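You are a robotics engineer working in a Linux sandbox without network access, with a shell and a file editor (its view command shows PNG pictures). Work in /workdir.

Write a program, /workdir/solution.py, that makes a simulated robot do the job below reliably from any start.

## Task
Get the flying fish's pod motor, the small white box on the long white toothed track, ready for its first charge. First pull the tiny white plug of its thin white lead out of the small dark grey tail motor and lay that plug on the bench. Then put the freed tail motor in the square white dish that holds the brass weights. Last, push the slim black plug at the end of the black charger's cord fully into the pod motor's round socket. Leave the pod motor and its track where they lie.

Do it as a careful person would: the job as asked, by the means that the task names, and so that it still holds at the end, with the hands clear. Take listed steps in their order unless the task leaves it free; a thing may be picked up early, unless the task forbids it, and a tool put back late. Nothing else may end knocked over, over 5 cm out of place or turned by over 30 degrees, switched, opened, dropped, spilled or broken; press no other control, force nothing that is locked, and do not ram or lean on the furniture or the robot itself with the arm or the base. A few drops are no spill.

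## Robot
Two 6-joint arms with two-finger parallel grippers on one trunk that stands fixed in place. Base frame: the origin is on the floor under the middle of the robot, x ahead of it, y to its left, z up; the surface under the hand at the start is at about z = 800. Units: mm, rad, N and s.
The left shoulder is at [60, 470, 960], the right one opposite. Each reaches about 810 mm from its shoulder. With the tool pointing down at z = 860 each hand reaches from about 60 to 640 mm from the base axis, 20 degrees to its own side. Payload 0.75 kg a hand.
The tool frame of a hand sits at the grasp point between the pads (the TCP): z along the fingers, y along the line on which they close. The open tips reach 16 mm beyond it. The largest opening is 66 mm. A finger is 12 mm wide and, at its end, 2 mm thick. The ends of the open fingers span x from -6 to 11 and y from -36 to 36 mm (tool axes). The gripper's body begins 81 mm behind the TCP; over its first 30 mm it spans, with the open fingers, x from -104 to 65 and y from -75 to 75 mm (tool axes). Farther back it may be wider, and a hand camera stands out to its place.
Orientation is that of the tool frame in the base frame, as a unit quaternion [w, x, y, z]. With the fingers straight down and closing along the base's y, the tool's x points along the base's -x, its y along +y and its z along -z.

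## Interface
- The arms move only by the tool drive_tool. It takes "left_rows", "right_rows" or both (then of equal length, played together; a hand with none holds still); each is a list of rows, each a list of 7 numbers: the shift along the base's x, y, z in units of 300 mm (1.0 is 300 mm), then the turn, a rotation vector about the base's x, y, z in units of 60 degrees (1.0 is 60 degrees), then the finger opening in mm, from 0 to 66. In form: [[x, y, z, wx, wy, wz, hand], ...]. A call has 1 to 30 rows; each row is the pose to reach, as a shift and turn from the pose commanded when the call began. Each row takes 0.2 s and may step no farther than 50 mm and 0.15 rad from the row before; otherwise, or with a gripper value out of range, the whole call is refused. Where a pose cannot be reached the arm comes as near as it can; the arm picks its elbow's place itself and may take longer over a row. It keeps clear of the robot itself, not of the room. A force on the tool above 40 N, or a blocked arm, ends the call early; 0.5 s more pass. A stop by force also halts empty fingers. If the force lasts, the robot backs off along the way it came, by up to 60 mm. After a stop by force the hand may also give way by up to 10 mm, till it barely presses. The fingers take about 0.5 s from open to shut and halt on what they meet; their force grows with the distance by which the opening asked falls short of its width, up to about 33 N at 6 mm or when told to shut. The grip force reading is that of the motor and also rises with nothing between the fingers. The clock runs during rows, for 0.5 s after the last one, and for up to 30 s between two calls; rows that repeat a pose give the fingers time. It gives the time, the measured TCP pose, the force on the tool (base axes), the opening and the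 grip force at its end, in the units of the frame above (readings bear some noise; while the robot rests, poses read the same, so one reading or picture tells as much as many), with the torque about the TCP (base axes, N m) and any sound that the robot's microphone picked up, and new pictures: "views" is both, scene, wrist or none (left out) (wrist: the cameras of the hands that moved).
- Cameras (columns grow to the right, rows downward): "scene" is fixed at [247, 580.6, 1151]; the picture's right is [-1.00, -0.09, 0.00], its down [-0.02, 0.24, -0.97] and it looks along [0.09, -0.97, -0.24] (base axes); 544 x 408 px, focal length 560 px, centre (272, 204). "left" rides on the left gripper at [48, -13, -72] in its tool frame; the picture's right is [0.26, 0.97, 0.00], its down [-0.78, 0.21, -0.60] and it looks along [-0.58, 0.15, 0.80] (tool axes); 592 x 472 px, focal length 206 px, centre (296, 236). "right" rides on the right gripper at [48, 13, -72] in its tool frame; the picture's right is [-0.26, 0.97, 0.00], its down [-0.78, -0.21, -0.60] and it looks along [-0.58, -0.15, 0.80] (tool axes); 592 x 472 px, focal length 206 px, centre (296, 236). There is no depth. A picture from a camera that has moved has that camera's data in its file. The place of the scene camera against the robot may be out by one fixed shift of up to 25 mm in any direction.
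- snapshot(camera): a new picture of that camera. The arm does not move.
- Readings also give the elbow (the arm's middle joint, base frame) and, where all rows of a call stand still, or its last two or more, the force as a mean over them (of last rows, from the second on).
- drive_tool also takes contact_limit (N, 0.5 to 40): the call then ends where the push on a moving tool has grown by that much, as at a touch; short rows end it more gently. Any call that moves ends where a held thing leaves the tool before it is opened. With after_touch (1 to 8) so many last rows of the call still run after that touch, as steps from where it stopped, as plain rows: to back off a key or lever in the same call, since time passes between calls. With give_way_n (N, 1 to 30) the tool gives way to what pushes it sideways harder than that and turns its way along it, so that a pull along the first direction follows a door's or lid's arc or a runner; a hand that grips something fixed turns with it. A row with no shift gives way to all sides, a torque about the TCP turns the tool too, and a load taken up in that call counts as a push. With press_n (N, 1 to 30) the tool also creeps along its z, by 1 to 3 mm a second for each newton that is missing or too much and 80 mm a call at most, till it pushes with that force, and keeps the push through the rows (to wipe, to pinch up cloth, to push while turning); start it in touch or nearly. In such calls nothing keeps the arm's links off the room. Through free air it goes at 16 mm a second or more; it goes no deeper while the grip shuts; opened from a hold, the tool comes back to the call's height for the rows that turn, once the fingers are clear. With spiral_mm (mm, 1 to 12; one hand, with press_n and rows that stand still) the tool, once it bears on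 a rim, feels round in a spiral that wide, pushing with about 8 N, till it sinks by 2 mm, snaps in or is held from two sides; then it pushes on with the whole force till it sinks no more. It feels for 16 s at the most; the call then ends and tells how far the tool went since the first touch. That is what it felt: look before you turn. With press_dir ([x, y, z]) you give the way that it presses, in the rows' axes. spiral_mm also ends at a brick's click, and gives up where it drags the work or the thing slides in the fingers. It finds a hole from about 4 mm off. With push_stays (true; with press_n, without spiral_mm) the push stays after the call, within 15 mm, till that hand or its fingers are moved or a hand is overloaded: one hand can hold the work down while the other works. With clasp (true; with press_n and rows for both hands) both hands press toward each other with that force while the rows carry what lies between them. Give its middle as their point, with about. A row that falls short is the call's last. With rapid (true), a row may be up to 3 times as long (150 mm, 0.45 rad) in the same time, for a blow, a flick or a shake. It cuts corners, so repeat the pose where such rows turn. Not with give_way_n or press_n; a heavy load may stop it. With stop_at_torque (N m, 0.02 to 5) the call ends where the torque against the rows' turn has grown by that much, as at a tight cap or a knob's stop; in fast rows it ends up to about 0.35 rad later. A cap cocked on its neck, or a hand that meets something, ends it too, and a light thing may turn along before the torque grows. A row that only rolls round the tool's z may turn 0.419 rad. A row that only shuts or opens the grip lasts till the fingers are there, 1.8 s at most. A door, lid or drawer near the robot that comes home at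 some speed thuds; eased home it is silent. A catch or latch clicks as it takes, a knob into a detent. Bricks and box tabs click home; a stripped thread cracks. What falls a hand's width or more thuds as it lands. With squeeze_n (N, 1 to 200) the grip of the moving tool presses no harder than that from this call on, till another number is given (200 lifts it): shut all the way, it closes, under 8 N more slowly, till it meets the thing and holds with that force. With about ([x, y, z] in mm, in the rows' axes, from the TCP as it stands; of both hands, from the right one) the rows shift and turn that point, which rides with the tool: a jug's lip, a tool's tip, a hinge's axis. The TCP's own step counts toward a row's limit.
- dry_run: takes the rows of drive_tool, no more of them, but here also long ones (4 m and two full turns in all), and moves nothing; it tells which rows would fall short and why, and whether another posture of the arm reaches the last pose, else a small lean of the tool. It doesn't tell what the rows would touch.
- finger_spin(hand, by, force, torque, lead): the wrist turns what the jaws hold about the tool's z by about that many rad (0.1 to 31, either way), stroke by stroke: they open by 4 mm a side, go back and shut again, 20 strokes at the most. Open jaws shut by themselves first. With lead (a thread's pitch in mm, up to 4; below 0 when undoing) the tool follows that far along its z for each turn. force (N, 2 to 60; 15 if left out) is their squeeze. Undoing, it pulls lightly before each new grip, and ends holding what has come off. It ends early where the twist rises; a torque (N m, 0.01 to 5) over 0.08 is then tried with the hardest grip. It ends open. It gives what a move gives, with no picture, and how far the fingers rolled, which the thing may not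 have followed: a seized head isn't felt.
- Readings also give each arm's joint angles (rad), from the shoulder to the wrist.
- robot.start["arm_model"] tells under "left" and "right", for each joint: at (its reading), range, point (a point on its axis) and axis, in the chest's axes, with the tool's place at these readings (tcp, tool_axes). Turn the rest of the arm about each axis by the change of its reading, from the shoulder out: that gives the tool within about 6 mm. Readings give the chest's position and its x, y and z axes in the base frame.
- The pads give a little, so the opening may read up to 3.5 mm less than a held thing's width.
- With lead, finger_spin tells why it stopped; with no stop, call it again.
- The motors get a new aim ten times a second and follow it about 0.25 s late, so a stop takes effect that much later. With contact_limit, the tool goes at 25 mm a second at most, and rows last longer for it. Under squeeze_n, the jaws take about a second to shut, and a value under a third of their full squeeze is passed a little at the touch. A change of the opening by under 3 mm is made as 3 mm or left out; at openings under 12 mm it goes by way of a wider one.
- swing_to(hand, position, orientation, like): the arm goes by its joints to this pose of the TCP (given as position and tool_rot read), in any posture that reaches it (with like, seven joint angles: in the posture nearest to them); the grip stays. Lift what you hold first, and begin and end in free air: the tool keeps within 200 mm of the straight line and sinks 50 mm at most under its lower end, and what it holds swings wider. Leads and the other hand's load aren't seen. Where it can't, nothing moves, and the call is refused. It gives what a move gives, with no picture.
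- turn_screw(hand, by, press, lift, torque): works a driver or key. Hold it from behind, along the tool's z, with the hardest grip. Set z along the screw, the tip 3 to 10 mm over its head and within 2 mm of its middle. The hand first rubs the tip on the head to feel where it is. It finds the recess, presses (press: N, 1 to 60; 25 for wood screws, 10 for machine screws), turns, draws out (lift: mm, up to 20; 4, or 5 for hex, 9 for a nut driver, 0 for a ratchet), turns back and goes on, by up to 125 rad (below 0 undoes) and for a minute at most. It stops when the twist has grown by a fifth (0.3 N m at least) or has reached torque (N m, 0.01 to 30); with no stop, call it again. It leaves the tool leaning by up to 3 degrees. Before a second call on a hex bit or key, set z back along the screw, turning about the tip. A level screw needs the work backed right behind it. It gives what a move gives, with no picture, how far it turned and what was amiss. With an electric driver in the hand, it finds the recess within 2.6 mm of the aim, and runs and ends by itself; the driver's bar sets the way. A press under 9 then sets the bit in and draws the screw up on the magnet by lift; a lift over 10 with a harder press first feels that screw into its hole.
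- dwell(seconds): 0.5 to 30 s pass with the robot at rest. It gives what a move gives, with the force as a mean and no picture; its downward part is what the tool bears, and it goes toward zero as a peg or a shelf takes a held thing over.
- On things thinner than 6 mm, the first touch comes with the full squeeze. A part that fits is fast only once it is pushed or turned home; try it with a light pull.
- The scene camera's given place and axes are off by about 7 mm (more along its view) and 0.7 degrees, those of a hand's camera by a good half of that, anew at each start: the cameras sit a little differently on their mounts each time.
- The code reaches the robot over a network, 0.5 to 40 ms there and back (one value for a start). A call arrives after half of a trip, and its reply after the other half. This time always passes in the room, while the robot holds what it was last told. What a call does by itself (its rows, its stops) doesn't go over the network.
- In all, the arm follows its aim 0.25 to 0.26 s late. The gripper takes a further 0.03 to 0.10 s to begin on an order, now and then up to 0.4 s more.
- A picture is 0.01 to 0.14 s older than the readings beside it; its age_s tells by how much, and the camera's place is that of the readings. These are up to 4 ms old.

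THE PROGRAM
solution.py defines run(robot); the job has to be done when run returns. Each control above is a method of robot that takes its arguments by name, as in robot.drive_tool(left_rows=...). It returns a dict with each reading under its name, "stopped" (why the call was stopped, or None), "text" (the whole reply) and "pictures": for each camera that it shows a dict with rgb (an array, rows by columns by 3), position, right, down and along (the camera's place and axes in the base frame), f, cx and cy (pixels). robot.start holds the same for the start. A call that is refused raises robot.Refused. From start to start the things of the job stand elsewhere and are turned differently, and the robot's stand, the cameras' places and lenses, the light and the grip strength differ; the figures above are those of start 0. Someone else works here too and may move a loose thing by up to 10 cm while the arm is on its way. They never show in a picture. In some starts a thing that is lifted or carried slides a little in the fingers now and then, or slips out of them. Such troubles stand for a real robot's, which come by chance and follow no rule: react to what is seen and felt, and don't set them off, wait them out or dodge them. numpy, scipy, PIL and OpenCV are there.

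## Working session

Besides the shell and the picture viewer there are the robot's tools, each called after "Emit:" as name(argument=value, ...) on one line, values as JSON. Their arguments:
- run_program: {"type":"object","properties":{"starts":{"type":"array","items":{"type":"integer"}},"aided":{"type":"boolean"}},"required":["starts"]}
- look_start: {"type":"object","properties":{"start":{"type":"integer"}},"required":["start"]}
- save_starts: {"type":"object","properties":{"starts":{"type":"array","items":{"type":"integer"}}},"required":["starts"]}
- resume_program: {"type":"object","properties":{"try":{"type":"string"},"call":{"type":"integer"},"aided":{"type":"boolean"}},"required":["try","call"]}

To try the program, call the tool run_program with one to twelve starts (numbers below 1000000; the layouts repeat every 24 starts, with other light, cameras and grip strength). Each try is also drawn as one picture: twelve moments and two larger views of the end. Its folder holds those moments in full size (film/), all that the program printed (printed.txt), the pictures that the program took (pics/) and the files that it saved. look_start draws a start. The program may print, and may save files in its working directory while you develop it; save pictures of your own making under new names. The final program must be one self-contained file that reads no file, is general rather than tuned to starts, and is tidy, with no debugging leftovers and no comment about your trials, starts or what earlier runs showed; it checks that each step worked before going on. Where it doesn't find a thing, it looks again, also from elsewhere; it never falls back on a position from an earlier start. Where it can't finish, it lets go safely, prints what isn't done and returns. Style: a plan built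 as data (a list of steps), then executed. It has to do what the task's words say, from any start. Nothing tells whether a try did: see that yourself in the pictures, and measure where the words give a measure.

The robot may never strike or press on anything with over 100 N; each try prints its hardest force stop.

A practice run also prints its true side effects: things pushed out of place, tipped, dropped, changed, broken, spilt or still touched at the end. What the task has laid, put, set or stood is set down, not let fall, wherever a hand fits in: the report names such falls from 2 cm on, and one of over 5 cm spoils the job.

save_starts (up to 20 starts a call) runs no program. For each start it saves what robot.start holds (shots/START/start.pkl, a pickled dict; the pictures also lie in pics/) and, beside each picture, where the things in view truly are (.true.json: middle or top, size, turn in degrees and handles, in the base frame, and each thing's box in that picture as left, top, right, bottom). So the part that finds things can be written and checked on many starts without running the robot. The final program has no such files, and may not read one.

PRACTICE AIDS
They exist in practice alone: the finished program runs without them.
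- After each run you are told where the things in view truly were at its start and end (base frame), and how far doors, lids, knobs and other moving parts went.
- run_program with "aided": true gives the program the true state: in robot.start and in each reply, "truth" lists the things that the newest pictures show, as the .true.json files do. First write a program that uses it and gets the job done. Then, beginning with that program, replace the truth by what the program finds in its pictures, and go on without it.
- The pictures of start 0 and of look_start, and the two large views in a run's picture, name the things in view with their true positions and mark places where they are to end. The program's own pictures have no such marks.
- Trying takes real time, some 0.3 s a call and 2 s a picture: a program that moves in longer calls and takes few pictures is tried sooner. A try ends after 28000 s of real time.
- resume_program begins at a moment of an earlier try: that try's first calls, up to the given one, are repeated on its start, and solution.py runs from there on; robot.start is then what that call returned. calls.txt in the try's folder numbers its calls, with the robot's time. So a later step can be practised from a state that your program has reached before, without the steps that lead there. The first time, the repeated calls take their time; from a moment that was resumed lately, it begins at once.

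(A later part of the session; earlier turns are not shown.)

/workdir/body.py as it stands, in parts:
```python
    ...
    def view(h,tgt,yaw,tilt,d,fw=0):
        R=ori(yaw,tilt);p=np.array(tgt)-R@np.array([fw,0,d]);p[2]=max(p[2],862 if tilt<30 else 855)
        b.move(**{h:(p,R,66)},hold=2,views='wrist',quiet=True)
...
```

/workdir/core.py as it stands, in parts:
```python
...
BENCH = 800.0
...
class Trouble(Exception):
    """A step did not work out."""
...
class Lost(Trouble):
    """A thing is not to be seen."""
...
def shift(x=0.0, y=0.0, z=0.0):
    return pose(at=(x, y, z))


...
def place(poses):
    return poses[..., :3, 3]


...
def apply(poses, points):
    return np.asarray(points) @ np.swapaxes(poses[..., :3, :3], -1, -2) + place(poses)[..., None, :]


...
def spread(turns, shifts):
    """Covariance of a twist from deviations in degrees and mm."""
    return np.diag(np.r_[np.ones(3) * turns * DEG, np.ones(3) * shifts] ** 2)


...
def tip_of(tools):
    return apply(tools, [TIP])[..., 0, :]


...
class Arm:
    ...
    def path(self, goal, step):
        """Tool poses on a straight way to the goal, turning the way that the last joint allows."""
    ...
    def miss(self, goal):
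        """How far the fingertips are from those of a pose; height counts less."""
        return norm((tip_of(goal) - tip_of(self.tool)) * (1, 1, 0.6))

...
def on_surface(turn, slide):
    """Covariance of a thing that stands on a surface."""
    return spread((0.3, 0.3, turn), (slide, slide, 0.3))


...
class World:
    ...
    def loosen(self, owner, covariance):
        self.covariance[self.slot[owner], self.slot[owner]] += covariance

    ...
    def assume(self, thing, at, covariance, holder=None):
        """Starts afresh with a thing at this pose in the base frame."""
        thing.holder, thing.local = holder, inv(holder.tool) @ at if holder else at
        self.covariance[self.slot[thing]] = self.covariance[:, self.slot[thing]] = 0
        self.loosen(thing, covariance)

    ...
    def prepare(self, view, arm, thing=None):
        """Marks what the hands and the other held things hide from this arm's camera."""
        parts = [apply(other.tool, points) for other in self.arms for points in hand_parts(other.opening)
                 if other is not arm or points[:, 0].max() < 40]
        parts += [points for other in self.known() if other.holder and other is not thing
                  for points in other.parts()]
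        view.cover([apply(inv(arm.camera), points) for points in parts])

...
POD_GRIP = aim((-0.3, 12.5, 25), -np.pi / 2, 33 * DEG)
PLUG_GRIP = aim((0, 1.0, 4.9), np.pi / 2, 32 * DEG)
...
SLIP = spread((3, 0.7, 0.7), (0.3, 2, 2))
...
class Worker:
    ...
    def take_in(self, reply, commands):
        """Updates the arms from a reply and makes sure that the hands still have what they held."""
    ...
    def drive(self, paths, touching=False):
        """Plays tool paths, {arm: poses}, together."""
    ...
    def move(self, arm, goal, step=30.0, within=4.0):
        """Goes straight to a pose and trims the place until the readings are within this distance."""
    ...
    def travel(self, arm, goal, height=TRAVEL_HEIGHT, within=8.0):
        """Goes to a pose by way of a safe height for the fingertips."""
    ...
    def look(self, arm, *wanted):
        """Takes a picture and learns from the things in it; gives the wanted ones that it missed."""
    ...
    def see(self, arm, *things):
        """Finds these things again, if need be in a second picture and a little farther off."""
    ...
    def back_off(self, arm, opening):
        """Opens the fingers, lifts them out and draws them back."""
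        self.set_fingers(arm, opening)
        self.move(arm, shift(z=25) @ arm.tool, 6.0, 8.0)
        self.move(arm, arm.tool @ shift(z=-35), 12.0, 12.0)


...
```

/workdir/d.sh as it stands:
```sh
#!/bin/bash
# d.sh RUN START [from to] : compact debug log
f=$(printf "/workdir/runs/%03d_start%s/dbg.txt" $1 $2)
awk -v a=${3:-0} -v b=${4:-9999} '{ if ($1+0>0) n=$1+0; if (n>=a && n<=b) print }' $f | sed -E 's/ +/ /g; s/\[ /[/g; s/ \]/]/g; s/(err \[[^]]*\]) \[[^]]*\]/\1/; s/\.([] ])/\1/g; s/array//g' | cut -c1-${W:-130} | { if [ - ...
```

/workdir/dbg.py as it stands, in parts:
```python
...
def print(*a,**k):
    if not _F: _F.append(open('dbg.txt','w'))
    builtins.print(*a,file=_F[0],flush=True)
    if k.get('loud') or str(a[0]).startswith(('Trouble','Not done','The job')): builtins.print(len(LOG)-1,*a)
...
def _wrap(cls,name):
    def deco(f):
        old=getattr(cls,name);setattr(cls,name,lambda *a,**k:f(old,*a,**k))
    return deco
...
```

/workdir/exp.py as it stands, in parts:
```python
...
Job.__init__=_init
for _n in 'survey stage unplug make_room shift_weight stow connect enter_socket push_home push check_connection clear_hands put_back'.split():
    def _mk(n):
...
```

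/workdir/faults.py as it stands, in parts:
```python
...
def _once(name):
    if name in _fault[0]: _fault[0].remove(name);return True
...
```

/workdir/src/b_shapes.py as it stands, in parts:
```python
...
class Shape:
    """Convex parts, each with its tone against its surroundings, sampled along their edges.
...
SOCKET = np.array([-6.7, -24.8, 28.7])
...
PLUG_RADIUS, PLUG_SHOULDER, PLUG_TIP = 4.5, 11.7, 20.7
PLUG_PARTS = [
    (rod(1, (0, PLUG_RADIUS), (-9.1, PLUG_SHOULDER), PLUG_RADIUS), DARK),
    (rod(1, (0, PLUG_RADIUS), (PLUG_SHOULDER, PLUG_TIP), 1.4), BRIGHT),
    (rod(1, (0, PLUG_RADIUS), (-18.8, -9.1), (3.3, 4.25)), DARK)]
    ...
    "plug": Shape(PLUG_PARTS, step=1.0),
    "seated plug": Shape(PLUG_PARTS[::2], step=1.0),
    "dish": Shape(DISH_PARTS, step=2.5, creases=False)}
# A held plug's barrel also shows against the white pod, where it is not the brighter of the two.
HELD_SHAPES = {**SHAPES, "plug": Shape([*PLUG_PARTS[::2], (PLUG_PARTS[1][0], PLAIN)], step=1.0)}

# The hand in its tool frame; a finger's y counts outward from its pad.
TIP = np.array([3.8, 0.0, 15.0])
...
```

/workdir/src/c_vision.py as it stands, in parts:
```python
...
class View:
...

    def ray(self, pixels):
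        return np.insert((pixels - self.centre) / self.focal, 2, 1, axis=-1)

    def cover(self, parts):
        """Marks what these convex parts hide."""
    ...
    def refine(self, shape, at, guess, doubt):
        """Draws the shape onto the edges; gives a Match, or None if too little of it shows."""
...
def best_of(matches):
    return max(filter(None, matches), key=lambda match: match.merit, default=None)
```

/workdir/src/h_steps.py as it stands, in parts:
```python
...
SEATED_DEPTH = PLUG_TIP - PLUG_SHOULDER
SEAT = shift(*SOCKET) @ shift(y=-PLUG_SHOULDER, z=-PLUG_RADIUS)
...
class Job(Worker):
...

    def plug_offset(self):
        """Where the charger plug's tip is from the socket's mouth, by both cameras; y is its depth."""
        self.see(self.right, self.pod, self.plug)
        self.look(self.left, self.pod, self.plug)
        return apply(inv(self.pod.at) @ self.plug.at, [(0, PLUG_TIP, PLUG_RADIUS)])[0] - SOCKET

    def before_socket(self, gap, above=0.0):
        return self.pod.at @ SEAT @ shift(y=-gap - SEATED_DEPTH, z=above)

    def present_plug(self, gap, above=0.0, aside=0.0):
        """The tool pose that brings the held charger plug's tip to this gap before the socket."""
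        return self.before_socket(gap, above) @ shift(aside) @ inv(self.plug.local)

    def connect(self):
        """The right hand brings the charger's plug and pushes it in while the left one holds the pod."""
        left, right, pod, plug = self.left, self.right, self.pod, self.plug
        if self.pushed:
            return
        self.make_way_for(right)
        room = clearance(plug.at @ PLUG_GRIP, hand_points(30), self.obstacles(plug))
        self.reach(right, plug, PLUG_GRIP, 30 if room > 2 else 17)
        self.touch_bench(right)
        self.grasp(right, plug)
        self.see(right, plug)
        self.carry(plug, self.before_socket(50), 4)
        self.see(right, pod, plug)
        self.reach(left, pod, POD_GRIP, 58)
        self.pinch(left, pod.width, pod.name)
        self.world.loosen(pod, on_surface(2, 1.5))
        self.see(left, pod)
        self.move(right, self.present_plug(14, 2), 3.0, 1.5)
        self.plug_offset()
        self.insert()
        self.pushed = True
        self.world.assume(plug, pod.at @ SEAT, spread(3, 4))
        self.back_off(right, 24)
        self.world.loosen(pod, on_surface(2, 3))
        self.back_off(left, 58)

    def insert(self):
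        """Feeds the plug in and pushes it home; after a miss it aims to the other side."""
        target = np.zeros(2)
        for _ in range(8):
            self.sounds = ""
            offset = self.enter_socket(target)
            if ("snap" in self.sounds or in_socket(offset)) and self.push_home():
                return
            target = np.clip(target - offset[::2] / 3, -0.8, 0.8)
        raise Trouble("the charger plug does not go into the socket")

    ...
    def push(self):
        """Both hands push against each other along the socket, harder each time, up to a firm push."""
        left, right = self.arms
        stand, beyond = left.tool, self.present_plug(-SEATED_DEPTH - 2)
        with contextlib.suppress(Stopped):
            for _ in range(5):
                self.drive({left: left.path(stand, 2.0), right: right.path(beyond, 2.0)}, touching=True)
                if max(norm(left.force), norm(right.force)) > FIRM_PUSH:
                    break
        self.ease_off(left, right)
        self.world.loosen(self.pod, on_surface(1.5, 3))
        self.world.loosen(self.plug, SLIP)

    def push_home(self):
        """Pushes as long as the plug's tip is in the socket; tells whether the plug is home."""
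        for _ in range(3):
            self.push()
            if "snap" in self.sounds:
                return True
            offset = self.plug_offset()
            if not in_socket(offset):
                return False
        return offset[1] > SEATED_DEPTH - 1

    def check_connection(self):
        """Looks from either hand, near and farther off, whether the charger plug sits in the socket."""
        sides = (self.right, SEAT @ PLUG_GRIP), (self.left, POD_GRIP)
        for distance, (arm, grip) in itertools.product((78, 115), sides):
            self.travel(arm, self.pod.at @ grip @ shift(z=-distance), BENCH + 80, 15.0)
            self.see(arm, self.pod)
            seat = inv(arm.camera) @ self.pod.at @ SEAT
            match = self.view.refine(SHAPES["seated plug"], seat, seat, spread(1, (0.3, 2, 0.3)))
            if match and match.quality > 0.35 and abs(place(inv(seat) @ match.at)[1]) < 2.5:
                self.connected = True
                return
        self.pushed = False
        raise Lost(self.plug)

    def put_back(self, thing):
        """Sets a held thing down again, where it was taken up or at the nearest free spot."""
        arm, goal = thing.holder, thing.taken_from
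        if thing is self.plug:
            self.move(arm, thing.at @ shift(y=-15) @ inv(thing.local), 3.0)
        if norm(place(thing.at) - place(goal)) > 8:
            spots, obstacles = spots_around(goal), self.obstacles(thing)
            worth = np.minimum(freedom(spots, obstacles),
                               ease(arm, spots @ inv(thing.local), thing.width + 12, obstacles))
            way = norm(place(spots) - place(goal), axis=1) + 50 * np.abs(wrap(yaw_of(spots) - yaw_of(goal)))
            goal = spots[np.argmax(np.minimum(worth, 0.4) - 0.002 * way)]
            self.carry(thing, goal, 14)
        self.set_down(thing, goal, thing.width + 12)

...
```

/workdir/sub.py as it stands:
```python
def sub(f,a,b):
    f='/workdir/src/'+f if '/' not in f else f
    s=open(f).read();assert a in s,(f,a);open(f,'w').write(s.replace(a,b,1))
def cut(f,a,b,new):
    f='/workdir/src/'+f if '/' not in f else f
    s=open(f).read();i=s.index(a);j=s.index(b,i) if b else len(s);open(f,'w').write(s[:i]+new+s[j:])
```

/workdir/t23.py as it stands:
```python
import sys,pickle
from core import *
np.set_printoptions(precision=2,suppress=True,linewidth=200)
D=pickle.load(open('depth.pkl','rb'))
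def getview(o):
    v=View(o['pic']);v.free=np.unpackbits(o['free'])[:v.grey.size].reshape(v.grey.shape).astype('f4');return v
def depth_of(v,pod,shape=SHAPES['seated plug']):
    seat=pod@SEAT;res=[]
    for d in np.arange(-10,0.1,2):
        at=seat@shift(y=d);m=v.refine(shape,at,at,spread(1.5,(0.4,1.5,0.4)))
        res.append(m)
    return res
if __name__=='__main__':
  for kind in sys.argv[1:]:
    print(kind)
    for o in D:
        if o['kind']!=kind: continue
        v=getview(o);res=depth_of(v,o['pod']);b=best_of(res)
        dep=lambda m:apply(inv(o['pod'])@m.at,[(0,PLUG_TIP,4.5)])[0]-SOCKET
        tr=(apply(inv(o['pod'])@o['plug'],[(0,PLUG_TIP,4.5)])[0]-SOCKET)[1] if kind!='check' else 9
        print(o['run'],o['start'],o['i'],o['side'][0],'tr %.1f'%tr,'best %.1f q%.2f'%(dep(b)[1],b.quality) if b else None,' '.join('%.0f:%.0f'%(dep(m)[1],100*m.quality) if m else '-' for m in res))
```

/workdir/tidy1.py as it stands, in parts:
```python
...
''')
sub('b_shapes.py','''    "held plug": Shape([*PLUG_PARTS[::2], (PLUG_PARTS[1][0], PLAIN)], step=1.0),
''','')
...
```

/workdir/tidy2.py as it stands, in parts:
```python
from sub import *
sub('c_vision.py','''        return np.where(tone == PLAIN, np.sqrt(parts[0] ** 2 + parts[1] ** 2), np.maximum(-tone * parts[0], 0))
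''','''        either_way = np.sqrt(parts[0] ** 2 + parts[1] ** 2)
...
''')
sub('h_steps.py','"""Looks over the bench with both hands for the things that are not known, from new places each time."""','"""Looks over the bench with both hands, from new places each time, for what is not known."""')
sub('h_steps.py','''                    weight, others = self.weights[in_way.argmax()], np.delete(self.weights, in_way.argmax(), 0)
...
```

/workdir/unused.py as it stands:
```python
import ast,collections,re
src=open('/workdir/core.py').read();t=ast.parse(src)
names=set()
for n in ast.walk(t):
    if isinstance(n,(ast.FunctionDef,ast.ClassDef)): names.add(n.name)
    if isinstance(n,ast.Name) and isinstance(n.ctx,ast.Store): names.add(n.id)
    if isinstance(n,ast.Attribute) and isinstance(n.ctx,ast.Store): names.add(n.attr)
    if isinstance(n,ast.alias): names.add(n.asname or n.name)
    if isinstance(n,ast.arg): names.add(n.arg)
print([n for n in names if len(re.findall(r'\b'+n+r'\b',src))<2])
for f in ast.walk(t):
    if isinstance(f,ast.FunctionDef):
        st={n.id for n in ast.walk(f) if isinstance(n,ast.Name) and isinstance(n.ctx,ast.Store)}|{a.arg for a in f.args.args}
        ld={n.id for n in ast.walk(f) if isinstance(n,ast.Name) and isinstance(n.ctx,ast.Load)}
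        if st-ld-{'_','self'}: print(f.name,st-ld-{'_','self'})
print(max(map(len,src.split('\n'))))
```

```bash
cd /workdir; cat > ed1.py <<'EOF'
from sub import *
f='h_steps.py'
sub(f,'''        self.plug_offset()
        self.insert()
        self.pushed = True
        self.world.assume(plug, pod.at @ SEAT, spread(3, 4))
        self.back_off(right, 24)
        self.world.loosen(pod, on_surface(2, 3))
        self.back_off(left, 58)
''','''        self.plug_offset()
        stand = left.tool
        self.insert()
        self.pushed = True
        self.world.assume(plug, pod.at @ SEAT, spread(3, 4))
        self.back_off(right, 24)
        if left.miss(stand) > 7:
            self.world.assume(pod, stand @ inv(left.tool) @ pod.at, on_surface(2, 3))
            self.move(left, stand, 2.0)
        self.world.loosen(pod, on_surface(2, 3))
        self.back_off(left, 58)
''')
sub(f,'''        for _ in range(8):
            self.sounds = ""
''','''        for _ in range(8):
            if tip_of(inv(self.plug.local))[1] > PLUG_SHOULDER - 5:
                raise Trouble("the charger plug has slid too far back between the fingers")
            self.sounds = ""
''')
cut(f,'''        self.world.loosen(self.pod, on_surface(1.5, 3))
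        self.world.loosen(self.plug, SLIP)
''','    def put_back','''        self.world.loosen(self.pod, on_surface(1.5, 3))

    def depth_in_socket(self, arm):
        """How deep a new picture shows the charger plug in the socket; 0 if it is not seen there."""
        self.see(arm, self.pod)
        self.world.prepare(self.view, arm, self.plug)
        seat = inv(arm.camera) @ self.pod.at @ SEAT
        match = best_of(self.view.refine(SEATED_PLUG, at, at, spread(1.5, (0.4, 1.5, 0.4)))
                        for at in (seat @ shift(y=-gap) for gap in range(0, 11, 2)))
        return SEATED_DEPTH + place(inv(seat) @ match.at)[1] if match and match.quality > 0.35 else 0.0

    def push_home(self):
        """Pushes as long as the plug goes deeper, even if it slides; tells whether it is home."""
        right, plug, depth = self.right, self.plug, 0.0
        for _ in range(4):
            self.push()
            if "snap" in self.sounds:
                return True
            before, depth = depth, self.depth_in_socket(right)
            slid = np.clip(self.tip_offset()[1] - depth, 0, 10)
            self.world.assume(plug, plug.at @ shift(y=-slid), SLIP + spread(0, (0, slid / 2, 0)), right)
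            if depth < before + 0.7:
                break
        return depth > SEATED_DEPTH - 1

    def check_connection(self):
        """Looks from either hand, near and farther off, whether the charger plug sits in the socket."""
        sides = (self.right, SEAT @ PLUG_GRIP), (self.left, POD_GRIP)
        for distance, (arm, grip) in itertools.product((78, 115), sides):
            self.travel(arm, self.pod.at @ grip @ shift(z=-distance), BENCH + 80, 15.0)
            if self.depth_in_socket(arm) > SEATED_DEPTH - 2:
                self.connected = True
                return
        self.pushed = False
        raise Lost(self.plug)

''')
cut(f,'    def plug_offset(self):','    def before_socket','''    def tip_offset(self):
        """Where the charger plug's tip is from the socket's mouth; y is its depth."""
        return apply(inv(self.pod.at) @ self.plug.at, [(0, PLUG_TIP, PLUG_RADIUS)])[0] - SOCKET

    def plug_offset(self):
        """The tip's offset after a look with both cameras."""
        self.see(self.right, self.pod, self.plug)
        self.look(self.left, self.pod, self.plug)
        return self.tip_offset()

''')
sub('b_shapes.py','''    "seated plug": Shape(PLUG_PARTS[::2], step=1.0),
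''','')
sub('b_shapes.py','''PLAIN)], step=1.0)}
''','''PLAIN)], step=1.0)}
SEATED_PLUG = Shape(PLUG_PARTS[::2], step=1.0)
''')
sub('c_vision.py','''    def ray(self, pixels):
        return np.insert((pixels - self.centre) / self.focal, 2, 1, axis=-1)

''','')
sub('/workdir/exp.py','push check_connection','push depth_in_socket check_connection')
EOF
python3 ed1.py; sed -i "s/SHAPES\['seated plug'\]/SEATED_PLUG/" t23.py; ./mk.sh; python3 unused.py; cat faults.py mkf.py
```

```text
[]
on_pod_outline {'x'}
110

_fault=[None]
def _drop(job,arm,wide=10):
    print('Trouble INJECT drop',tip_of(arm.tool));k=arm.side+'_rows'
    job.robot.drive_tool(views='none',**{k:[[0.]*6+[arm.opening+wide]]*5})
    job.take_in(job.robot.drive_tool(views='none',**{k:[[0.]*6+[0.]]*5}),{arm:arm.command})
def _once(name):
    if name in _fault[0]: _fault[0].remove(name);return True
def _phase():
    import inspect;return [f.function for f in inspect.stack(0)]
@_wrap(Worker,'carry')
def _(old,s,t,goal,lift):
    P=_phase()
    if 'stow' in P and _once('motor_mid') or 'connect' in P and _once('plug_mid'):
        g=goal.copy();g[:3,3]=(place(goal)+place(t.at))/2;old(s,t,g,lift);_drop(s,t.holder)
    old(s,t,goal,lift)
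    if 'stage' in P and _once('motor_stage') or 'stow' in P and _once('motor_dish') or 'connect' in P and _once('plug_50'): _drop(s,t.holder)
@_wrap(Job,'enter_socket')
def _(old,s,t):
    if _once('plug_14'): _drop(s,s.right)
    return old(s,t)
@_wrap(Worker,'lower')
def _(old,s,a,t):
    if 'shift_weight' in _phase() and _once('weight'): _drop(s,a,6)
    return old(s,a,t)
def _move(t,d): print('Trouble INJECT moved',t.name);t.local=shift(*d)@t.local
@_wrap(Worker,'reach')
def _(old,s,a,t,*r,**k):
    P=_phase()
    if 'stage' in P and _once('mv_motor'): _move(t,(-30,-70))
    if 'unplug' in P and _once('mv_motor2'): _move(t,(10,-25))
    if 'shift_weight' in P and _once('mv_dish'): _move(t,(20,-40))
    if 'stow' in P and _once('mv_dish2'): _move(s.dish,(10,60))
    if t is s.plug and _once('mv_plug'): _move(t,(30,-40))
    return old(s,a,t,*r,**k)
_run2=run
def run(robot):
    p=np.array(robot.start['left_position']+robot.start['right_position']);k=min(SIG,key=lambda k:norm(p-SIG[k]));_fault[0]=list(FAULTS.get(k,[]));print('Trouble INJECT',k,_fault[0])
    _run2(robot)
import sys,pickle,os
F=eval(sys.argv[1]);S={}
for k in F:
    s=pickle.load(open('shots/%d/start.pkl'%k,'rb'));S[k]=list(s['left_position'])+list(s['right_position'])
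open('exp_f.py','w').write(open('exp.py').read()+'\nFAULTS=%r\nSIG=%r\n'%(F,S)+open('faults.py').read());os.system('./mk.sh exp_f.py')
```

```bash
cd /workdir; cat > ed2.py <<'EOF'
from sub import *
f='h_steps.py'
sub(f,'''            if tip_of(inv(self.plug.local))[1] > PLUG_SHOULDER - 5:
                raise Trouble("the charger plug has slid too far back between the fingers")
''','')
sub(f,'''        self.plug_offset()
        for _ in range(8):
            self.move(right, self.present_plug(3''','''        self.plug_offset()
        if tip_of(inv(self.plug.local))[1] > PLUG_SHOULDER - 5:
            raise Trouble("the charger plug has slid too far back between the fingers")
        for _ in range(8):
            self.move(right, self.present_plug(3''')
sub('/workdir/faults.py','_run2=run\n','''@_wrap(Job,'push')
def _(old,s):
    def sq(n): s.take_in(s.robot.drive_tool(views='none',right_rows=[[0.]*6+[0.]]*6,squeeze_n=n),{s.right:s.right.command})
    weak=[n for n in (2,4,7) if _once('slide%d'%n)]
    if weak: print('Trouble INJECT weak grip');sq(weak[0])
    old(s)
    if weak: sq(200)
    if 'snap' in s.sounds and _once('shove'):
        print('Trouble INJECT shove');s.drive({a:a.path(shift(9,12)@a.tool,2.) for a in s.arms},touching=True);s.pod.local=shift(9,12)@s.pod.local
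_run2=run
''')
EOF
python3 ed2.py; ls shots | tr '\n' ' '; python3 mkf.py "{0:['slide2'],1:['slide4','shove'],3:['slide7'],6:['slide4']}"
```

```text
0 1 10 11 12 13 14 15 16 17 18 19 2 20 21 22 23 3 4 5 6 7 8 9 
```

Emit:
run_program(starts=[0,1,3,6], aided=true)

```text
start 0: the program ran to its end; ended at 480 s after 281 calls; force stops 0; side effects: none; picture: runs/029_start0/film.png
truly, at the start (base frame, mm): tail motor middle [490.0, -130.0, 813.0], turned 0.0 degrees; parts dish middle [459.0, -18.0, 811.0], turned 95.0 degrees; charger plug middle [370.0, -261.0, 805.0], turned 0.0 degrees; pod motor middle [354.0, -24.0, 823.0], turned 0.0 degrees; toothed track middle [350.0, -25.0, 802.0], slid to -0.0 (shut -130.0, open 140.0); brass ballast weight middle [439.0, -20.0, 811.0], turned 95.0 degrees; brass ballast weight middle [457.0, 2.0, 811.0], turned 95.0 degrees; brass ballast weight middle [481.0, -36.0, 811.0], turned 95.0 degrees; rocker arm middle [490.0, -130.0, 840.0], turned to 0.0 degrees (shut 0.0, open 35.0); battery lid catch middle [493.0, 177.0, 832.0], slid to 0.0 (shut 0.0, open 7.0); charger cord middle [346.0, -399.0, 803.0]; battery lid middle [496.0, 210.0, 829.0], turned to -0.0 degrees (shut 0.0, open 105.0); dive key middle [536.0, 177.0, 829.0], slid to -0.0 (shut 0.0, open 2.0); tail lead middle [524.0, -117.0, 804.0]; climb key middle [559.0, 177.0, 829.0], slid to -0.0 (shut 0.0, open 2.0); remote control middle [530.0, 210.0, 814.0], turned -90.0 degrees
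truly, at the end (base frame, mm): tail lead plug middle [476.0, -165.0, 803.0], turned 27.0 degrees; tail motor middle [457.0, 4.0, 817.0], turned 96.0 degrees; parts dish middle [460.0, -20.0, 811.0], turned 96.0 degrees; charger plug middle [348.0, -69.0, 828.0], turned 3.0 degrees; pod motor middle [358.0, -25.0, 823.0], turned 0.0 degrees; battery lid middle [496.0, 210.0, 829.0], turned to -0.0 degrees (shut 0.0, open 105.0); battery lid catch middle [493.0, 177.0, 832.0], slid to 0.0 (shut 0.0, open 7.0); charger cord middle [336.0, -388.0, 805.0]; remote control middle [530.0, 210.0, 814.0], turned -90.0 degrees; pod power switch middle [351.0, -18.0, 843.0], slid to 0.0 (shut 0.0, open 6.0); rocker arm middle [457.0, 4.0, 844.0], turned to -0.0 degrees (shut 0.0, open 35.0); toothed track middle [354.0, -27.0, 802.0], slid to 0.0 (shut -130.0, open 140.0); brass ballast weight middle [440.0, -21.0, 811.0], turned 96.0 degrees; instruction leaflet middle [590.0, 440.0, 800.0], its own corners [[478.0, 504.0, 800.0], [493.0, 354.0, 800.0], [702.0, 376.0, 800.0], [687.0, 526.0, 800.0]], 100% lying open; brass ballast weight middle [469.0, -18.0, 811.0], turned 96.0 degrees; battery charger middle [509.0, -447.0, 815.0], turned -2.0 degrees
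truly, parts that move: toothed track slides from -130 (shut) to 140 (open) mm: -0 at the start, -0 to -0 on the way, 0 at the end; rocker arm turns from 0 (shut) to 35 (open) degrees: 0 at the start, 0 to 0 on the way, -0 at the end; battery lid catch slides from 0 (shut) to 7 (open) mm: 0 at the start, 0 to 0 on the way, 0 at the end; battery lid turns from 0 (shut) to 105 (open) degrees: -0 at the start, -0 to -0 on the way, -0 at the end; dive key slides from 0 (shut) to 2 (open) mm: -0 at the start, -0 to -0 on the way, -0 at the end; climb key slides from 0 (shut) to 2 (open) mm: -0 at the start, -0 to -0 on the way, -0 at the end; tail right key slides from 0 (shut) to 2 (open) mm: -0 at the start, -0 to -0 on the way, -0 at the end; remote power switch slides from 0 (shut) to 8 (open) mm: 0 at the start, 0 to 0 on the way, 0 at the end
-1 Trouble INJECT 0 ['slide2']
195 Trouble INJECT weak grip
226 Trouble on the way to push the charger's plug into the pod motor's socket: the charger plug is not to be seen
252 Trouble on the way to push the charger's plug into the pod motor's socket: something is in the way of the right hand
258 Trouble on the way to push the charger's plug into the pod motor's socket: row 1 steps farther than a row can; nothing moved
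258 Trouble on the way to push the charger's plug into the pod motor's socket: row 1 steps farther than a row can; nothing moved
258 Trouble on the way to push the charger's plug into the pod motor's socket: row 1 steps farther than a row can; nothing moved
258 Not done: push the charger's plug into the pod motor's socket

start 1: the program ran to its end; ended at 596 s after 357 calls; force stops 0; side effects: none; picture: runs/029_start1/film.png
truly, at the start (base frame, mm): tail motor middle [490.0, -80.0, 813.0], turned 0.0 degrees; parts dish middle [458.0, 76.0, 811.0], turned -76.0 degrees; charger plug middle [370.0, -211.0, 805.0], turned 0.0 degrees; pod motor middle [354.0, 26.0, 823.0], turned 0.0 degrees; toothed track middle [350.0, 25.0, 802.0], slid to -0.0 (shut -130.0, open 140.0); brass ballast weight middle [434.0, 91.0, 811.0], turned -76.0 degrees; brass ballast weight middle [463.0, 57.0, 811.0], turned -76.0 degrees; brass ballast weight middle [477.0, 81.0, 811.0], turned -76.0 degrees; rocker arm middle [490.0, -80.0, 840.0], turned to 0.0 degrees (shut 0.0, open 35.0); charger cord middle [346.0, -349.0, 803.0]; battery lid catch middle [493.0, 227.0, 832.0], slid to 0.0 (shut 0.0, open 7.0); battery lid middle [496.0, 260.0, 829.0], turned to -0.0 degrees (shut 0.0, open 105.0); dive key middle [536.0, 227.0, 829.0], slid to -0.0 (shut 0.0, open 2.0); tail lead middle [521.0, -62.0, 804.0]; climb key middle [559.0, 227.0, 829.0], slid to -0.0 (shut 0.0, open 2.0); remote control middle [530.0, 260.0, 814.0], turned -90.0 degrees
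truly, at the end (base frame, mm): tail lead plug middle [488.0, -138.0, 803.0], turned 17.0 degrees; tail motor middle [435.0, 67.0, 817.0], turned 15.0 degrees; parts dish middle [459.0, 74.0, 811.0], turned -76.0 degrees; charger plug middle [348.0, -14.0, 828.0], turned 4.0 degrees; pod motor middle [357.0, 29.0, 823.0], turned 1.0 degrees; charger cord middle [346.0, -305.0, 805.0]; battery lid catch middle [493.0, 227.0, 832.0], slid to 0.0 (shut 0.0, open 7.0); battery lid middle [496.0, 260.0, 829.0], turned to -0.0 degrees (shut 0.0, open 105.0); pod power switch middle [350.0, 36.0, 843.0], slid to 0.0 (shut 0.0, open 6.0); rocker arm middle [435.0, 67.0, 844.0], turned to 0.0 degrees (shut 0.0, open 35.0); dive key middle [536.0, 227.0, 829.0], slid to -0.0 (shut 0.0, open 2.0); remote control middle [530.0, 260.0, 814.0], turned -90.0 degrees; tail right key middle [548.0, 281.0, 829.0], slid to -0.0 (shut 0.0, open 2.0); tail left key middle [548.0, 303.0, 829.0], slid to -0.0 (shut 0.0, open 2.0); battery charger middle [509.0, -397.0, 815.0], turned -2.0 degrees; brass ballast weight middle [458.0, 94.0, 811.0], turned -75.0 degrees
truly, parts that move: toothed track slides from -130 (shut) to 140 (open) mm: -0 at the start, -0 to -0 on the way, 0 at the end; rocker arm turns from 0 (shut) to 35 (open) degrees: 0 at the start, 0 to 0 on the way, 0 at the end; battery lid catch slides from 0 (shut) to 7 (open) mm: 0 at the start, 0 to 0 on the way, 0 at the end; battery lid turns from 0 (shut) to 105 (open) degrees: -0 at the start, -0 to -0 on the way, -0 at the end; dive key slides from 0 (shut) to 2 (open) mm: -0 at the start, -0 to -0 on the way, -0 at the end; climb key slides from 0 (shut) to 2 (open) mm: -0 at the start, -0 to -0 on the way, -0 at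 the end; tail right key slides from 0 (shut) to 2 (open) mm: -0 at the start, -0 to -0 on the way, -0 at the end; pod power switch slides from 0 (shut) to 6 (open) mm: 0 at the start, 0 to 0 on the way, 0 at the end
-1 Trouble INJECT 1 ['slide4', 'shove']
222 Trouble INJECT weak grip
252 Trouble on the way to push the charger's plug into the pod motor's socket: the charger plug is not to be seen
281 Trouble on the way to push the charger's plug into the pod motor's socket: the right hand finds nothing under it
302 Trouble on the way to push the charger's plug into the pod motor's socket: the right hand finds nothing under it
323 Trouble on the way to push the charger's plug into the pod motor's socket: the right hand finds nothing under it
352 Trouble on the way to push the charger's plug into the pod motor's socket: the right hand finds nothing under it
357 Not done: push the charger's plug into the pod motor's socket

start 3: the program ran to its end; ended at 426 s after 267 calls; force stops 0; side effects: none; picture: runs/029_start3/film.png
truly, at the start (base frame, mm): tail motor middle [490.0, -130.0, 813.0], turned 0.0 degrees; parts dish middle [494.0, 79.0, 811.0], turned 80.0 degrees; charger plug middle [370.0, -261.0, 805.0], turned 0.0 degrees; pod motor middle [354.0, -24.0, 823.0], turned 0.0 degrees; pod power switch middle [347.0, -16.0, 843.0], slid to 0.0 (shut 0.0, open 6.0); toothed track middle [350.0, -25.0, 802.0], slid to -0.0 (shut -130.0, open 140.0); brass ballast weight middle [474.0, 83.0, 811.0], turned 80.0 degrees; rocker arm middle [490.0, -130.0, 840.0], turned to 0.0 degrees (shut 0.0, open 35.0); brass ballast weight middle [498.0, 99.0, 811.0], turned 80.0 degrees; brass ballast weight middle [510.0, 56.0, 811.0],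 turned 80.0 degrees; battery lid catch middle [493.0, 177.0, 832.0], slid to 0.0 (shut 0.0, open 7.0); charger cord middle [346.0, -399.0, 803.0]; battery lid middle [496.0, 210.0, 829.0], turned to -0.0 degrees (shut 0.0, open 105.0); dive key middle [536.0, 177.0, 829.0], slid to -0.0 (shut 0.0, open 2.0); tail lead middle [524.0, -111.0, 804.0]; climb key middle [559.0, 177.0, 829.0], slid to -0.0 (shut 0.0, open 2.0)
truly, at the end (base frame, mm): tail motor middle [470.0, 82.0, 817.0], turned -9.0 degrees; parts dish middle [495.0, 77.0, 811.0], turned 80.0 degrees; charger plug middle [348.0, -60.0, 830.0], turned 0.0 degrees; pod motor middle [358.0, -22.0, 823.0], turned 0.0 degrees; charger cord middle [345.0, -353.0, 805.0]; battery lid middle [496.0, 210.0, 829.0], turned to -0.0 degrees (shut 0.0, open 105.0); battery lid catch middle [493.0, 177.0, 832.0], slid to 0.0 (shut 0.0, open 7.0); pod power switch middle [351.0, -15.0, 843.0], slid to 0.0 (shut 0.0, open 6.0); rocker arm middle [470.0, 82.0, 844.0], turned to 0.0 degrees (shut 0.0, open 35.0); remote control middle [530.0, 210.0, 814.0], turned -90.0 degrees; dive key middle [536.0, 177.0, 829.0], slid to -0.0 (shut 0.0, open 2.0); battery charger middle [509.0, -447.0, 815.0], turned -2.0 degrees; toothed track middle [354.0, -24.0, 802.0], slid to 0.4 (shut -130.0, open 140.0); climb key middle [559.0, 177.0, 829.0], slid to -0.0 (shut 0.0, open 2.0); brass ballast weight middle [498.0, 97.0, 811.0], turned 80.0 degrees; brass ballast weight middle [496.0, 73.0, 811.0], turned 81.0 degrees
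truly, parts that move: pod power switch slides from 0 (shut) to 6 (open) mm: 0 at the start, 0 to 0 on the way, 0 at the end; toothed track slides from -130 (shut) to 140 (open) mm: -0 at the start, -0 to 0.4 on the way, 0.4 at the end; rocker arm turns from 0 (shut) to 35 (open) degrees: 0 at the start, 0 to 0 on the way, 0 at the end; battery lid catch slides from 0 (shut) to 7 (open) mm: 0 at the start, 0 to 0 on the way, 0 at the end; battery lid turns from 0 (shut) to 105 (open) degrees: -0 at the start, -0 to -0 on the way, -0 at the end; dive key slides from 0 (shut) to 2 (open) mm: -0 at the start, -0 to -0 on the way, -0 at the end; climb key slides from 0 (shut) to 2 (open) mm: -0 at the start, -0 to -0 on the way, -0 at the end; remote power switch slides from 0 (shut) to 8 (open) mm: 0 at the start, 0 to 0 on the way, 0 at the end
-1 Trouble INJECT 3 ['slide7']
190 Trouble INJECT weak grip
267 The job is done.

start 6: the program ran to its end; ended at 536 s after 330 calls; force stops 0; side effects: none; picture: runs/029_start6/film.png
truly, at the start (base frame, mm): tail motor middle [490.0, -130.0, 813.0], turned 0.0 degrees; parts dish middle [488.0, 77.0, 811.0], turned 174.0 degrees; charger plug middle [370.0, -261.0, 805.0], turned 0.0 degrees; pod motor middle [354.0, -24.0, 823.0], turned 0.0 degrees; toothed track middle [350.0, -25.0, 802.0], slid to -0.0 (shut -130.0, open 140.0); brass ballast weight middle [468.0, 79.0, 811.0], turned 174.0 degrees; brass ballast weight middle [486.0, 57.0, 811.0], turned 174.0 degrees; battery lid catch middle [493.0, 177.0, 832.0], slid to 0.0 (shut 0.0, open 7.0); brass ballast weight middle [510.0, 95.0, 811.0], turned 174.0 degrees; battery lid middle [496.0, 210.0, 829.0], turned to -0.0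 degrees (shut 0.0, open 105.0); dive key middle [536.0, 177.0, 829.0], slid to -0.0 (shut 0.0, open 2.0); climb key middle [559.0, 177.0, 829.0], slid to -0.0 (shut 0.0, open 2.0); rocker arm middle [490.0, -130.0, 840.0], turned to 0.0 degrees (shut 0.0, open 35.0); remote control middle [530.0, 210.0, 814.0], turned -90.0 degrees; tail right key middle [548.0, 231.0, 829.0], slid to -0.0 (shut 0.0, open 2.0); tail left key middle [548.0, 253.0, 829.0], slid to -0.0 (shut 0.0, open 2.0)
truly, at the end (base frame, mm): tail motor middle [462.0, 80.0, 817.0], turned -6.0 degrees; parts dish middle [489.0, 76.0, 811.0], turned 174.0 degrees; charger plug middle [350.0, -63.0, 830.0], turned 0.0 degrees; pod motor middle [360.0, -25.0, 823.0], turned 0.0 degrees; charger cord middle [343.0, -355.0, 805.0]; battery lid middle [496.0, 210.0, 829.0], turned to -0.0 degrees (shut 0.0, open 105.0); battery lid catch middle [493.0, 177.0, 832.0], slid to 0.0 (shut 0.0, open 7.0); pod power switch middle [353.0, -18.0, 843.0], slid to 0.0 (shut 0.0, open 6.0); rocker arm middle [462.0, 80.0, 844.0], turned to 0.0 degrees (shut 0.0, open 35.0); remote control middle [530.0, 210.0, 814.0], turned -90.0 degrees; dive key middle [536.0, 177.0, 829.0], slid to -0.0 (shut 0.0, open 2.0); toothed track middle [356.0, -27.0, 802.0], slid to 0.3 (shut -130.0, open 140.0); climb key middle [559.0, 177.0, 829.0], slid to -0.0 (shut 0.0, open 2.0); brass ballast weight middle [493.0, 78.0, 811.0], turned 174.0 degrees; brass ballast weight middle [511.0, 94.0, 811.0], turned 174.0 degrees; tail lead middle [514.0, -76.0, 803.0]
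truly, parts that move: toothed track slides from -130 (shut) to 140 (open) mm: -0 at the start, -0.1 to 0.3 on the way, 0.3 at the end; battery lid catch slides from 0 (shut) to 7 (open) mm: 0 at the start, 0 to 0 on the way, 0 at the end; battery lid turns from 0 (shut) to 105 (open) degrees: -0 at the start, -0 to -0 on the way, -0 at the end; dive key slides from 0 (shut) to 2 (open) mm: -0 at the start, -0 to -0 on the way, -0 at the end; climb key slides from 0 (shut) to 2 (open) mm: -0 at the start, -0 to -0 on the way, -0 at the end; rocker arm turns from 0 (shut) to 35 (open) degrees: 0 at the start, 0 to 0 on the way, 0 at the end; tail right key slides from 0 (shut) to 2 (open) mm: -0 at the start, -0 to -0 on the way, -0 at the end; tail left key slides from 0 (shut) to 2 (open) mm: -0 at the start, -0 to -0 on the way, -0 at the end
-1 Trouble INJECT 6 ['slide4']
219 Trouble INJECT weak grip
234 Trouble on the way to push the charger's plug into the pod motor's socket: the charger plug has slid too far back between the fingers
330 The job is done.
```

```bash
cd /workdir; W=140 ./d.sh 29 0 | sed -n '/INJECT weak/,$p' | grep -v ' mv l' | head -120
```

```text
Trouble INJECT weak grip
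== push t 336.4
197 mv r n4 t338 [339.2 -57.3 824.8] err [0.5 -3.4 -2.6] F [-8 -18 2] w 9.0
198 mv r n3 t339 [339.2 -54 826.5] err [0.5 -0.2 -1] F [-3 -8 -3] w 9.0
199 mv r n1 t340 [339.2 -53.6 827] err [0.5 0.3 -0.5] F [4 -2 -5] w 8.7
200 mv r n1 t341 [338.6 -53.5 826.6] err [-0.1 0.4 -0.9] F [1 -5 -7] w 8.7
201 mv r n1 t342 [339.5 -53.8 827.2] err [0.8 0.1 -0.2] F [4 8 -6] w 8.7
202 mv r n1 t343 [339.7 -53.9 827.2] err [0.2 -0.1 0] F [6 6 -2] w 8.7
== depth_in_socket t 344.6
204 look r | pod d139 q0.85 s0.56 e1.5/0.4 m0
 -> 10.033319946561535
== push t 345.3
205 mv r n1 t347 [339.6 -54.5 826.6] err [-0.5 -1.2 -0.8] F [-9 -9 2] w 7.8
206 mv r n1 t348 [339.4 -53.6 826.4] err [-0.7 -0.4 -1] F [-10 -10 1] w 7.8
207 mv r n1 t348 [340.8 -53.4 827.4] err [0.7 -0.1 -0.1] F [-2 -3 -4] w 7.8
208 mv r n1 t349 [341.4 -53.2 827.5] err [1.3 0 0.1] F [7 7 -6] w 7.8
209 mv r n1 t350 [340 -54.2 826.5] err [-0.1 -1 -1] F [9 7 -5] w 7.8
210 mv r n1 t351 [340 -54.3 826.5] err [-0 -0.1 -0] F [9 8 -4] w 7.8
== depth_in_socket t 351.3
211 look r | pod d138 q0.84 s0.57 e0.6/0.2 m0
 -> 10.14509247200662
 -> True
212 fingers r 24 -> 23.5 0.0 [338.2 -53.4 826.2] F [6 6 -3]
213 mv r n5 t356 [336 -53.8 846.5] err [-2.2 -0.5 -4.7] F [-1 0 -10] w 23.8
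214 mv r n3 t357 [337.2 -70.3 878.6] err [0.3 2.1 2.4] F [10 11 -6] w 23.8
215 fingers l 58 -> 57.7 0.1 [345.7 -7.8 823.1] F [3 -1 4]
== check_connection t 361.1
218 mv r n2 t362 [341 -96.6 897.2] err [0.1 1.2 1.1] F [10 11 -5] w 23.8
== depth_in_socket t 362.3
219 look r | pod d220 q0.77 s0.97 e2.3/0.5 m0 | dish d241 q0.82 s0.80 e1.7/0.1 m1 | tail d247 q0.63 s0.80 e0.4/0.4 m1 | char d184 q0.65 s1.0
 -> 2.2665828568880144
== depth_in_socket t 365.8
222 look l | pod d199 q0.90 s1.00 e1.7/0.2 m0 | dish d221 q0.71 s0.72 e0.5/0.1 m0 | tail d211 q0.67 s0.98 e0.8/0.6 m3 | char d200 q0.56 s1.0
 -> 5.48478406539742
223 mv r n2 t369 [342.5 -114.4 927.9] err [1.2 2 0.2] F [10 10 -4] w 23.8
== depth_in_socket t 368.6
224 look r | pod d256 q0.76 s1.00 e1.3/0.3 m1 | dish d274 q0.90 s0.93 e0.6/0.2 m1 | tail d281 q0.64 s0.86 e0.4/0.2 m1 | char d221 q0.66 s1.0
 -> 2.2337192211636108
== depth_in_socket t 371.2
226 look l | pod d234 q0.90 s1.00 e0.6/0.2 m0 | dish d252 q0.81 s1.00 e0.6/0.0 m0 | tail d241 q0.68 s1.00 e0.5/0.4 m2 | char d236 q0.57 s1.0
 -> 5.2947409951365785
Trouble on the way to push the charger's plug into the pod motor's socket: the charger plug is not to be seen
== clear_hands t 372.0
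227 mv r n27 t379 [290.6 -278 988.1] err [-4.4 4 3.1] F [7 10 4] w 23.8
== survey t 385.1
229 mv r n8 t388 [485.5 -189.1 978.3] err [3.6 -0.2 -6.7] F [-14 -10 -6] w 65.8
230 look l | dish d253 q0.91 s0.64 e8.2/1.6 m1 | tail d243 q0.64 s0.78 e2.8/1.4 m3
 search char 0.46/0.81@458,-84,-63 0.41/0.80@584,231,-24 0.40/1.00@547,241,-27
 search char lean 0.32/1.00@436,9,18 0.32/1.00@457,3,-83 0.31/1.00@458,3,-79
 search char lean 0.34/1.00@449,2,-92 0.32/0.84@430,20,-90 0.29/1.00@453,22,97
 search char lean 0.34/1.00@453,4,-90 0.33/1.00@453,5,-85 0.32/0.52@419,21,-85
 search char lean 0.41/1.00@437,7,8 0.34/1.00@453,2,-86 0.33/1.00@453,0,-87
231 look r
 search char 0.45/1.00@492,-434,-60 0.35/0.94@479,-59,97 0.34/0.84@476,-59,-86
 search char lean 0.47/0.65@468,-64,-94 0.46/0.77@469,-65,-88 0.39/0.97@474,-66,103
 search char lean 0.49/0.81@472,-65,90 0.44/0.90@476,-64,92 0.42/0.80@471,-65,-79
 search char lean 0.36/1.00@479,-67,95 0.29/1.00@484,-64,-85
 search char lean 0.44/0.76@469,-67,-83 0.36/1.00@479,-63,96 0.36/1.00@479,-63,96
232 mv r n5 t403 [351.3 -247.2 988.8] err [-0.6 1.7 3.8] F [11 9 2] w 65.8
233 look l | pod d268 q0.93 s1.00 e2.4/1.0 m1 | dish d314 q0.82 s0.90 e2.0/0.3 m1 | tail d308 q0.65 s1.00 e0.1/0.2 m0
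 search char 0.54/1.00@348,-73,-0 0.48/1.00@481,-6,-82 0.47/1.00@477,-7,-93
 search char lean 0.61/1.00@345,-69,-0 0.47/1.00@451,-78,-51 0.44/1.00@452,-77,-44
 search char lean 0.63/1.00@345,-70,-5 0.47/1.00@465,-8,96 0.45/1.00@470,-6,-90
 search char lean 0.62/1.00@344,-70,-5 0.34/1.00@488,15,-107 0.29/1.00@348,-74,177
 search char lean 0.62/1.00@347,-69,1 0.45/1.00@452,-80,-61 0.44/1.00@453,-80,-61
234 look r | dish d385 q0.67 s0.88 e8.9/1.6 m1 | tail d396 q0.59 s0.94 e1.3/0.4 m2 | char d314 q0.42 s0.97 e5.1/4.6 m2
 search char 0.45/0.86@347,-66,172 0.42/1.00@347,-75,172 0.39/1.00@476,6,-68
 search char lean 0.63/0.56@346,-55,6 0.46/0.62@346,-58,178 0.33/1.00@427,-76,-97
 search char lean 0.55/0.67@343,-67,-6 0.55/0.72@346,-64,-5 0.53/0.79@344,-73,176
 search char lean 0.56/0.62@343,-60,-3 0.53/0.83@346,-74,171 0.43/0.65@348,-59,179
 search char lean 0.62/0.57@347,-58,0 0.53/0.54@343,-55,-180 0.51/0.83@343,-73,174
235 mv r n4 t422 [443.4 -320.8 983.4] err [1.6 -1.8 -1.6] F [-11 -4 -3] w 65.8
236 look l
 search char 0.41/1.00@574,225,-16 0.22/1.00@533,235,4 0.22/1.00@517,147,82
 search char lean
 search char lean
 search char lean
 search char lean
237 look r
 search char 0.38/0.56@459,-61,94 0.37/1.00@483,-172,42 0.30/0.86@467,-63,-84
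 search char lean 0.32/0.58@482,-23,-18 0.28/0.84@463,-72,-100 0.27/0.88@465,-71,91
 search char lean 0.38/0.69@471,-37,7 0.34/0.86@458,-74,-63 0.33/0.75@463,-63,73
 search char lean 0.36/0.50@467,-31,25 0.30/0.84@463,-72,-85 0.30/0.83@463,-71,-84
 search char lean 0.37/0.50@471,-29,23 0.31/0.88@461,-71,-52 0.29/0.84@464,-74,-81
238 mv r n6 t434 [290.4 -349.8 988.7] err [-1.4 -0.9 3.7] F [11 5 2] w 65.8
239 look l | pod d264 q0.90 s1.00 e3.4/0.3 m0 | dish d302 q0.86 s1.00 e0.7/0.2 m0 | tail d299 q0.64 s1.00 e0.9/0.2 m1 | char d261 q0.51 s1.0
 search char 0.51/1.00@348,-69,1 0.44/1.00@488,33,88 0.40/1.00@482,-6,127
 search char lean 0.61/1.00@345,-66,2 0.60/1.00@345,-65,2 0.40/1.00@346,-66,177
 search char lean 0.63/1.00@345,-69,-4 0.39/1.00@428,12,91 0.35/1.00@470,16,-84
 search char lean 0.62/1.00@344,-69,-6 0.42/1.00@347,-96,174 0.41/1.00@458,-75,-62
 search char lean 0.66/1.00@348,-67,1 0.41/1.00@460,-79,-59 0.38/1.00@465,-77,-60
240 look r | char d392 q0.54 s1.00 e20.0/3.3 m6
== connect t 444.2
243 mv r n29 t455 [334.3 -97.2 893.2] err [5 -4.9 -1.8] F [2 0 7] w 29.7
244 mv r n2 t456 [328.9 -115 834.7] err [-0.5 -22.7 -13.7] F [-0 3 5] w 29.7
245 mv r n4 t458 [328 -150.4 813.3] err [-1.4 -58.1 -35.1] F [0 2 4] w 29.7
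246 mv r n9 t461 [328.5 -199.6 808.6] err [-0.9 -107.3 -39.8] F [-4 -1 6] w 29.4
247 mv r n15 t464 [292.8 -325 821.1] err [-36.5 -232.7 -27.3] F [-7 -8 3] w 29.7
 ! 249 None []
249 mv r n30 t472 [143.9 -409.4 1003.2] err [-185.5 -317.1 154.8] F [-4 -5 2] w 29.7
 ! 250 None []
 ! 251 None []
251 mv r n50 t473 [144.2 -408.6 1003.4] err [-185.1 -316.3 155.1] F [-2 -5 -5] w 29.7
 ! 252 None []
252 mv r n1 t474 [142.8 -410.7 1010.1] err [-1.4 -2.1 6.6] F [6 7 -5] w 29.7
Trouble on the way to push the charger's plug into the pod motor's socket: something is in the way of the right hand
== clear_hands t 473.9
 ! 253 None []
 ! 254 None []
254 mv r n37 t476 [135.6 -413.1 1012.4] err [-159.4 -131.1 27.4] F [6 10 -5] w 29.7
 ! 255 None []
 ! 256 None []
256 mv r n36 t477 [129.2 -455.8 1018.5] err [-165.8 -173.8 33.5] F [6 9 -4] w 29.7
 ! 257 None []
 ! 258 None []
258 mv r n38 t479 [128.3 -456.6 1019] err [-166.7 -174.6 34] F [6 7 -7] w 29.7
== survey t 478.8
== connect t 478.8
Trouble on the way to push the charger's plug into the pod motor's socket: row 1 steps farther than a row can; nothing moved
== clear_hands t 478.8
```

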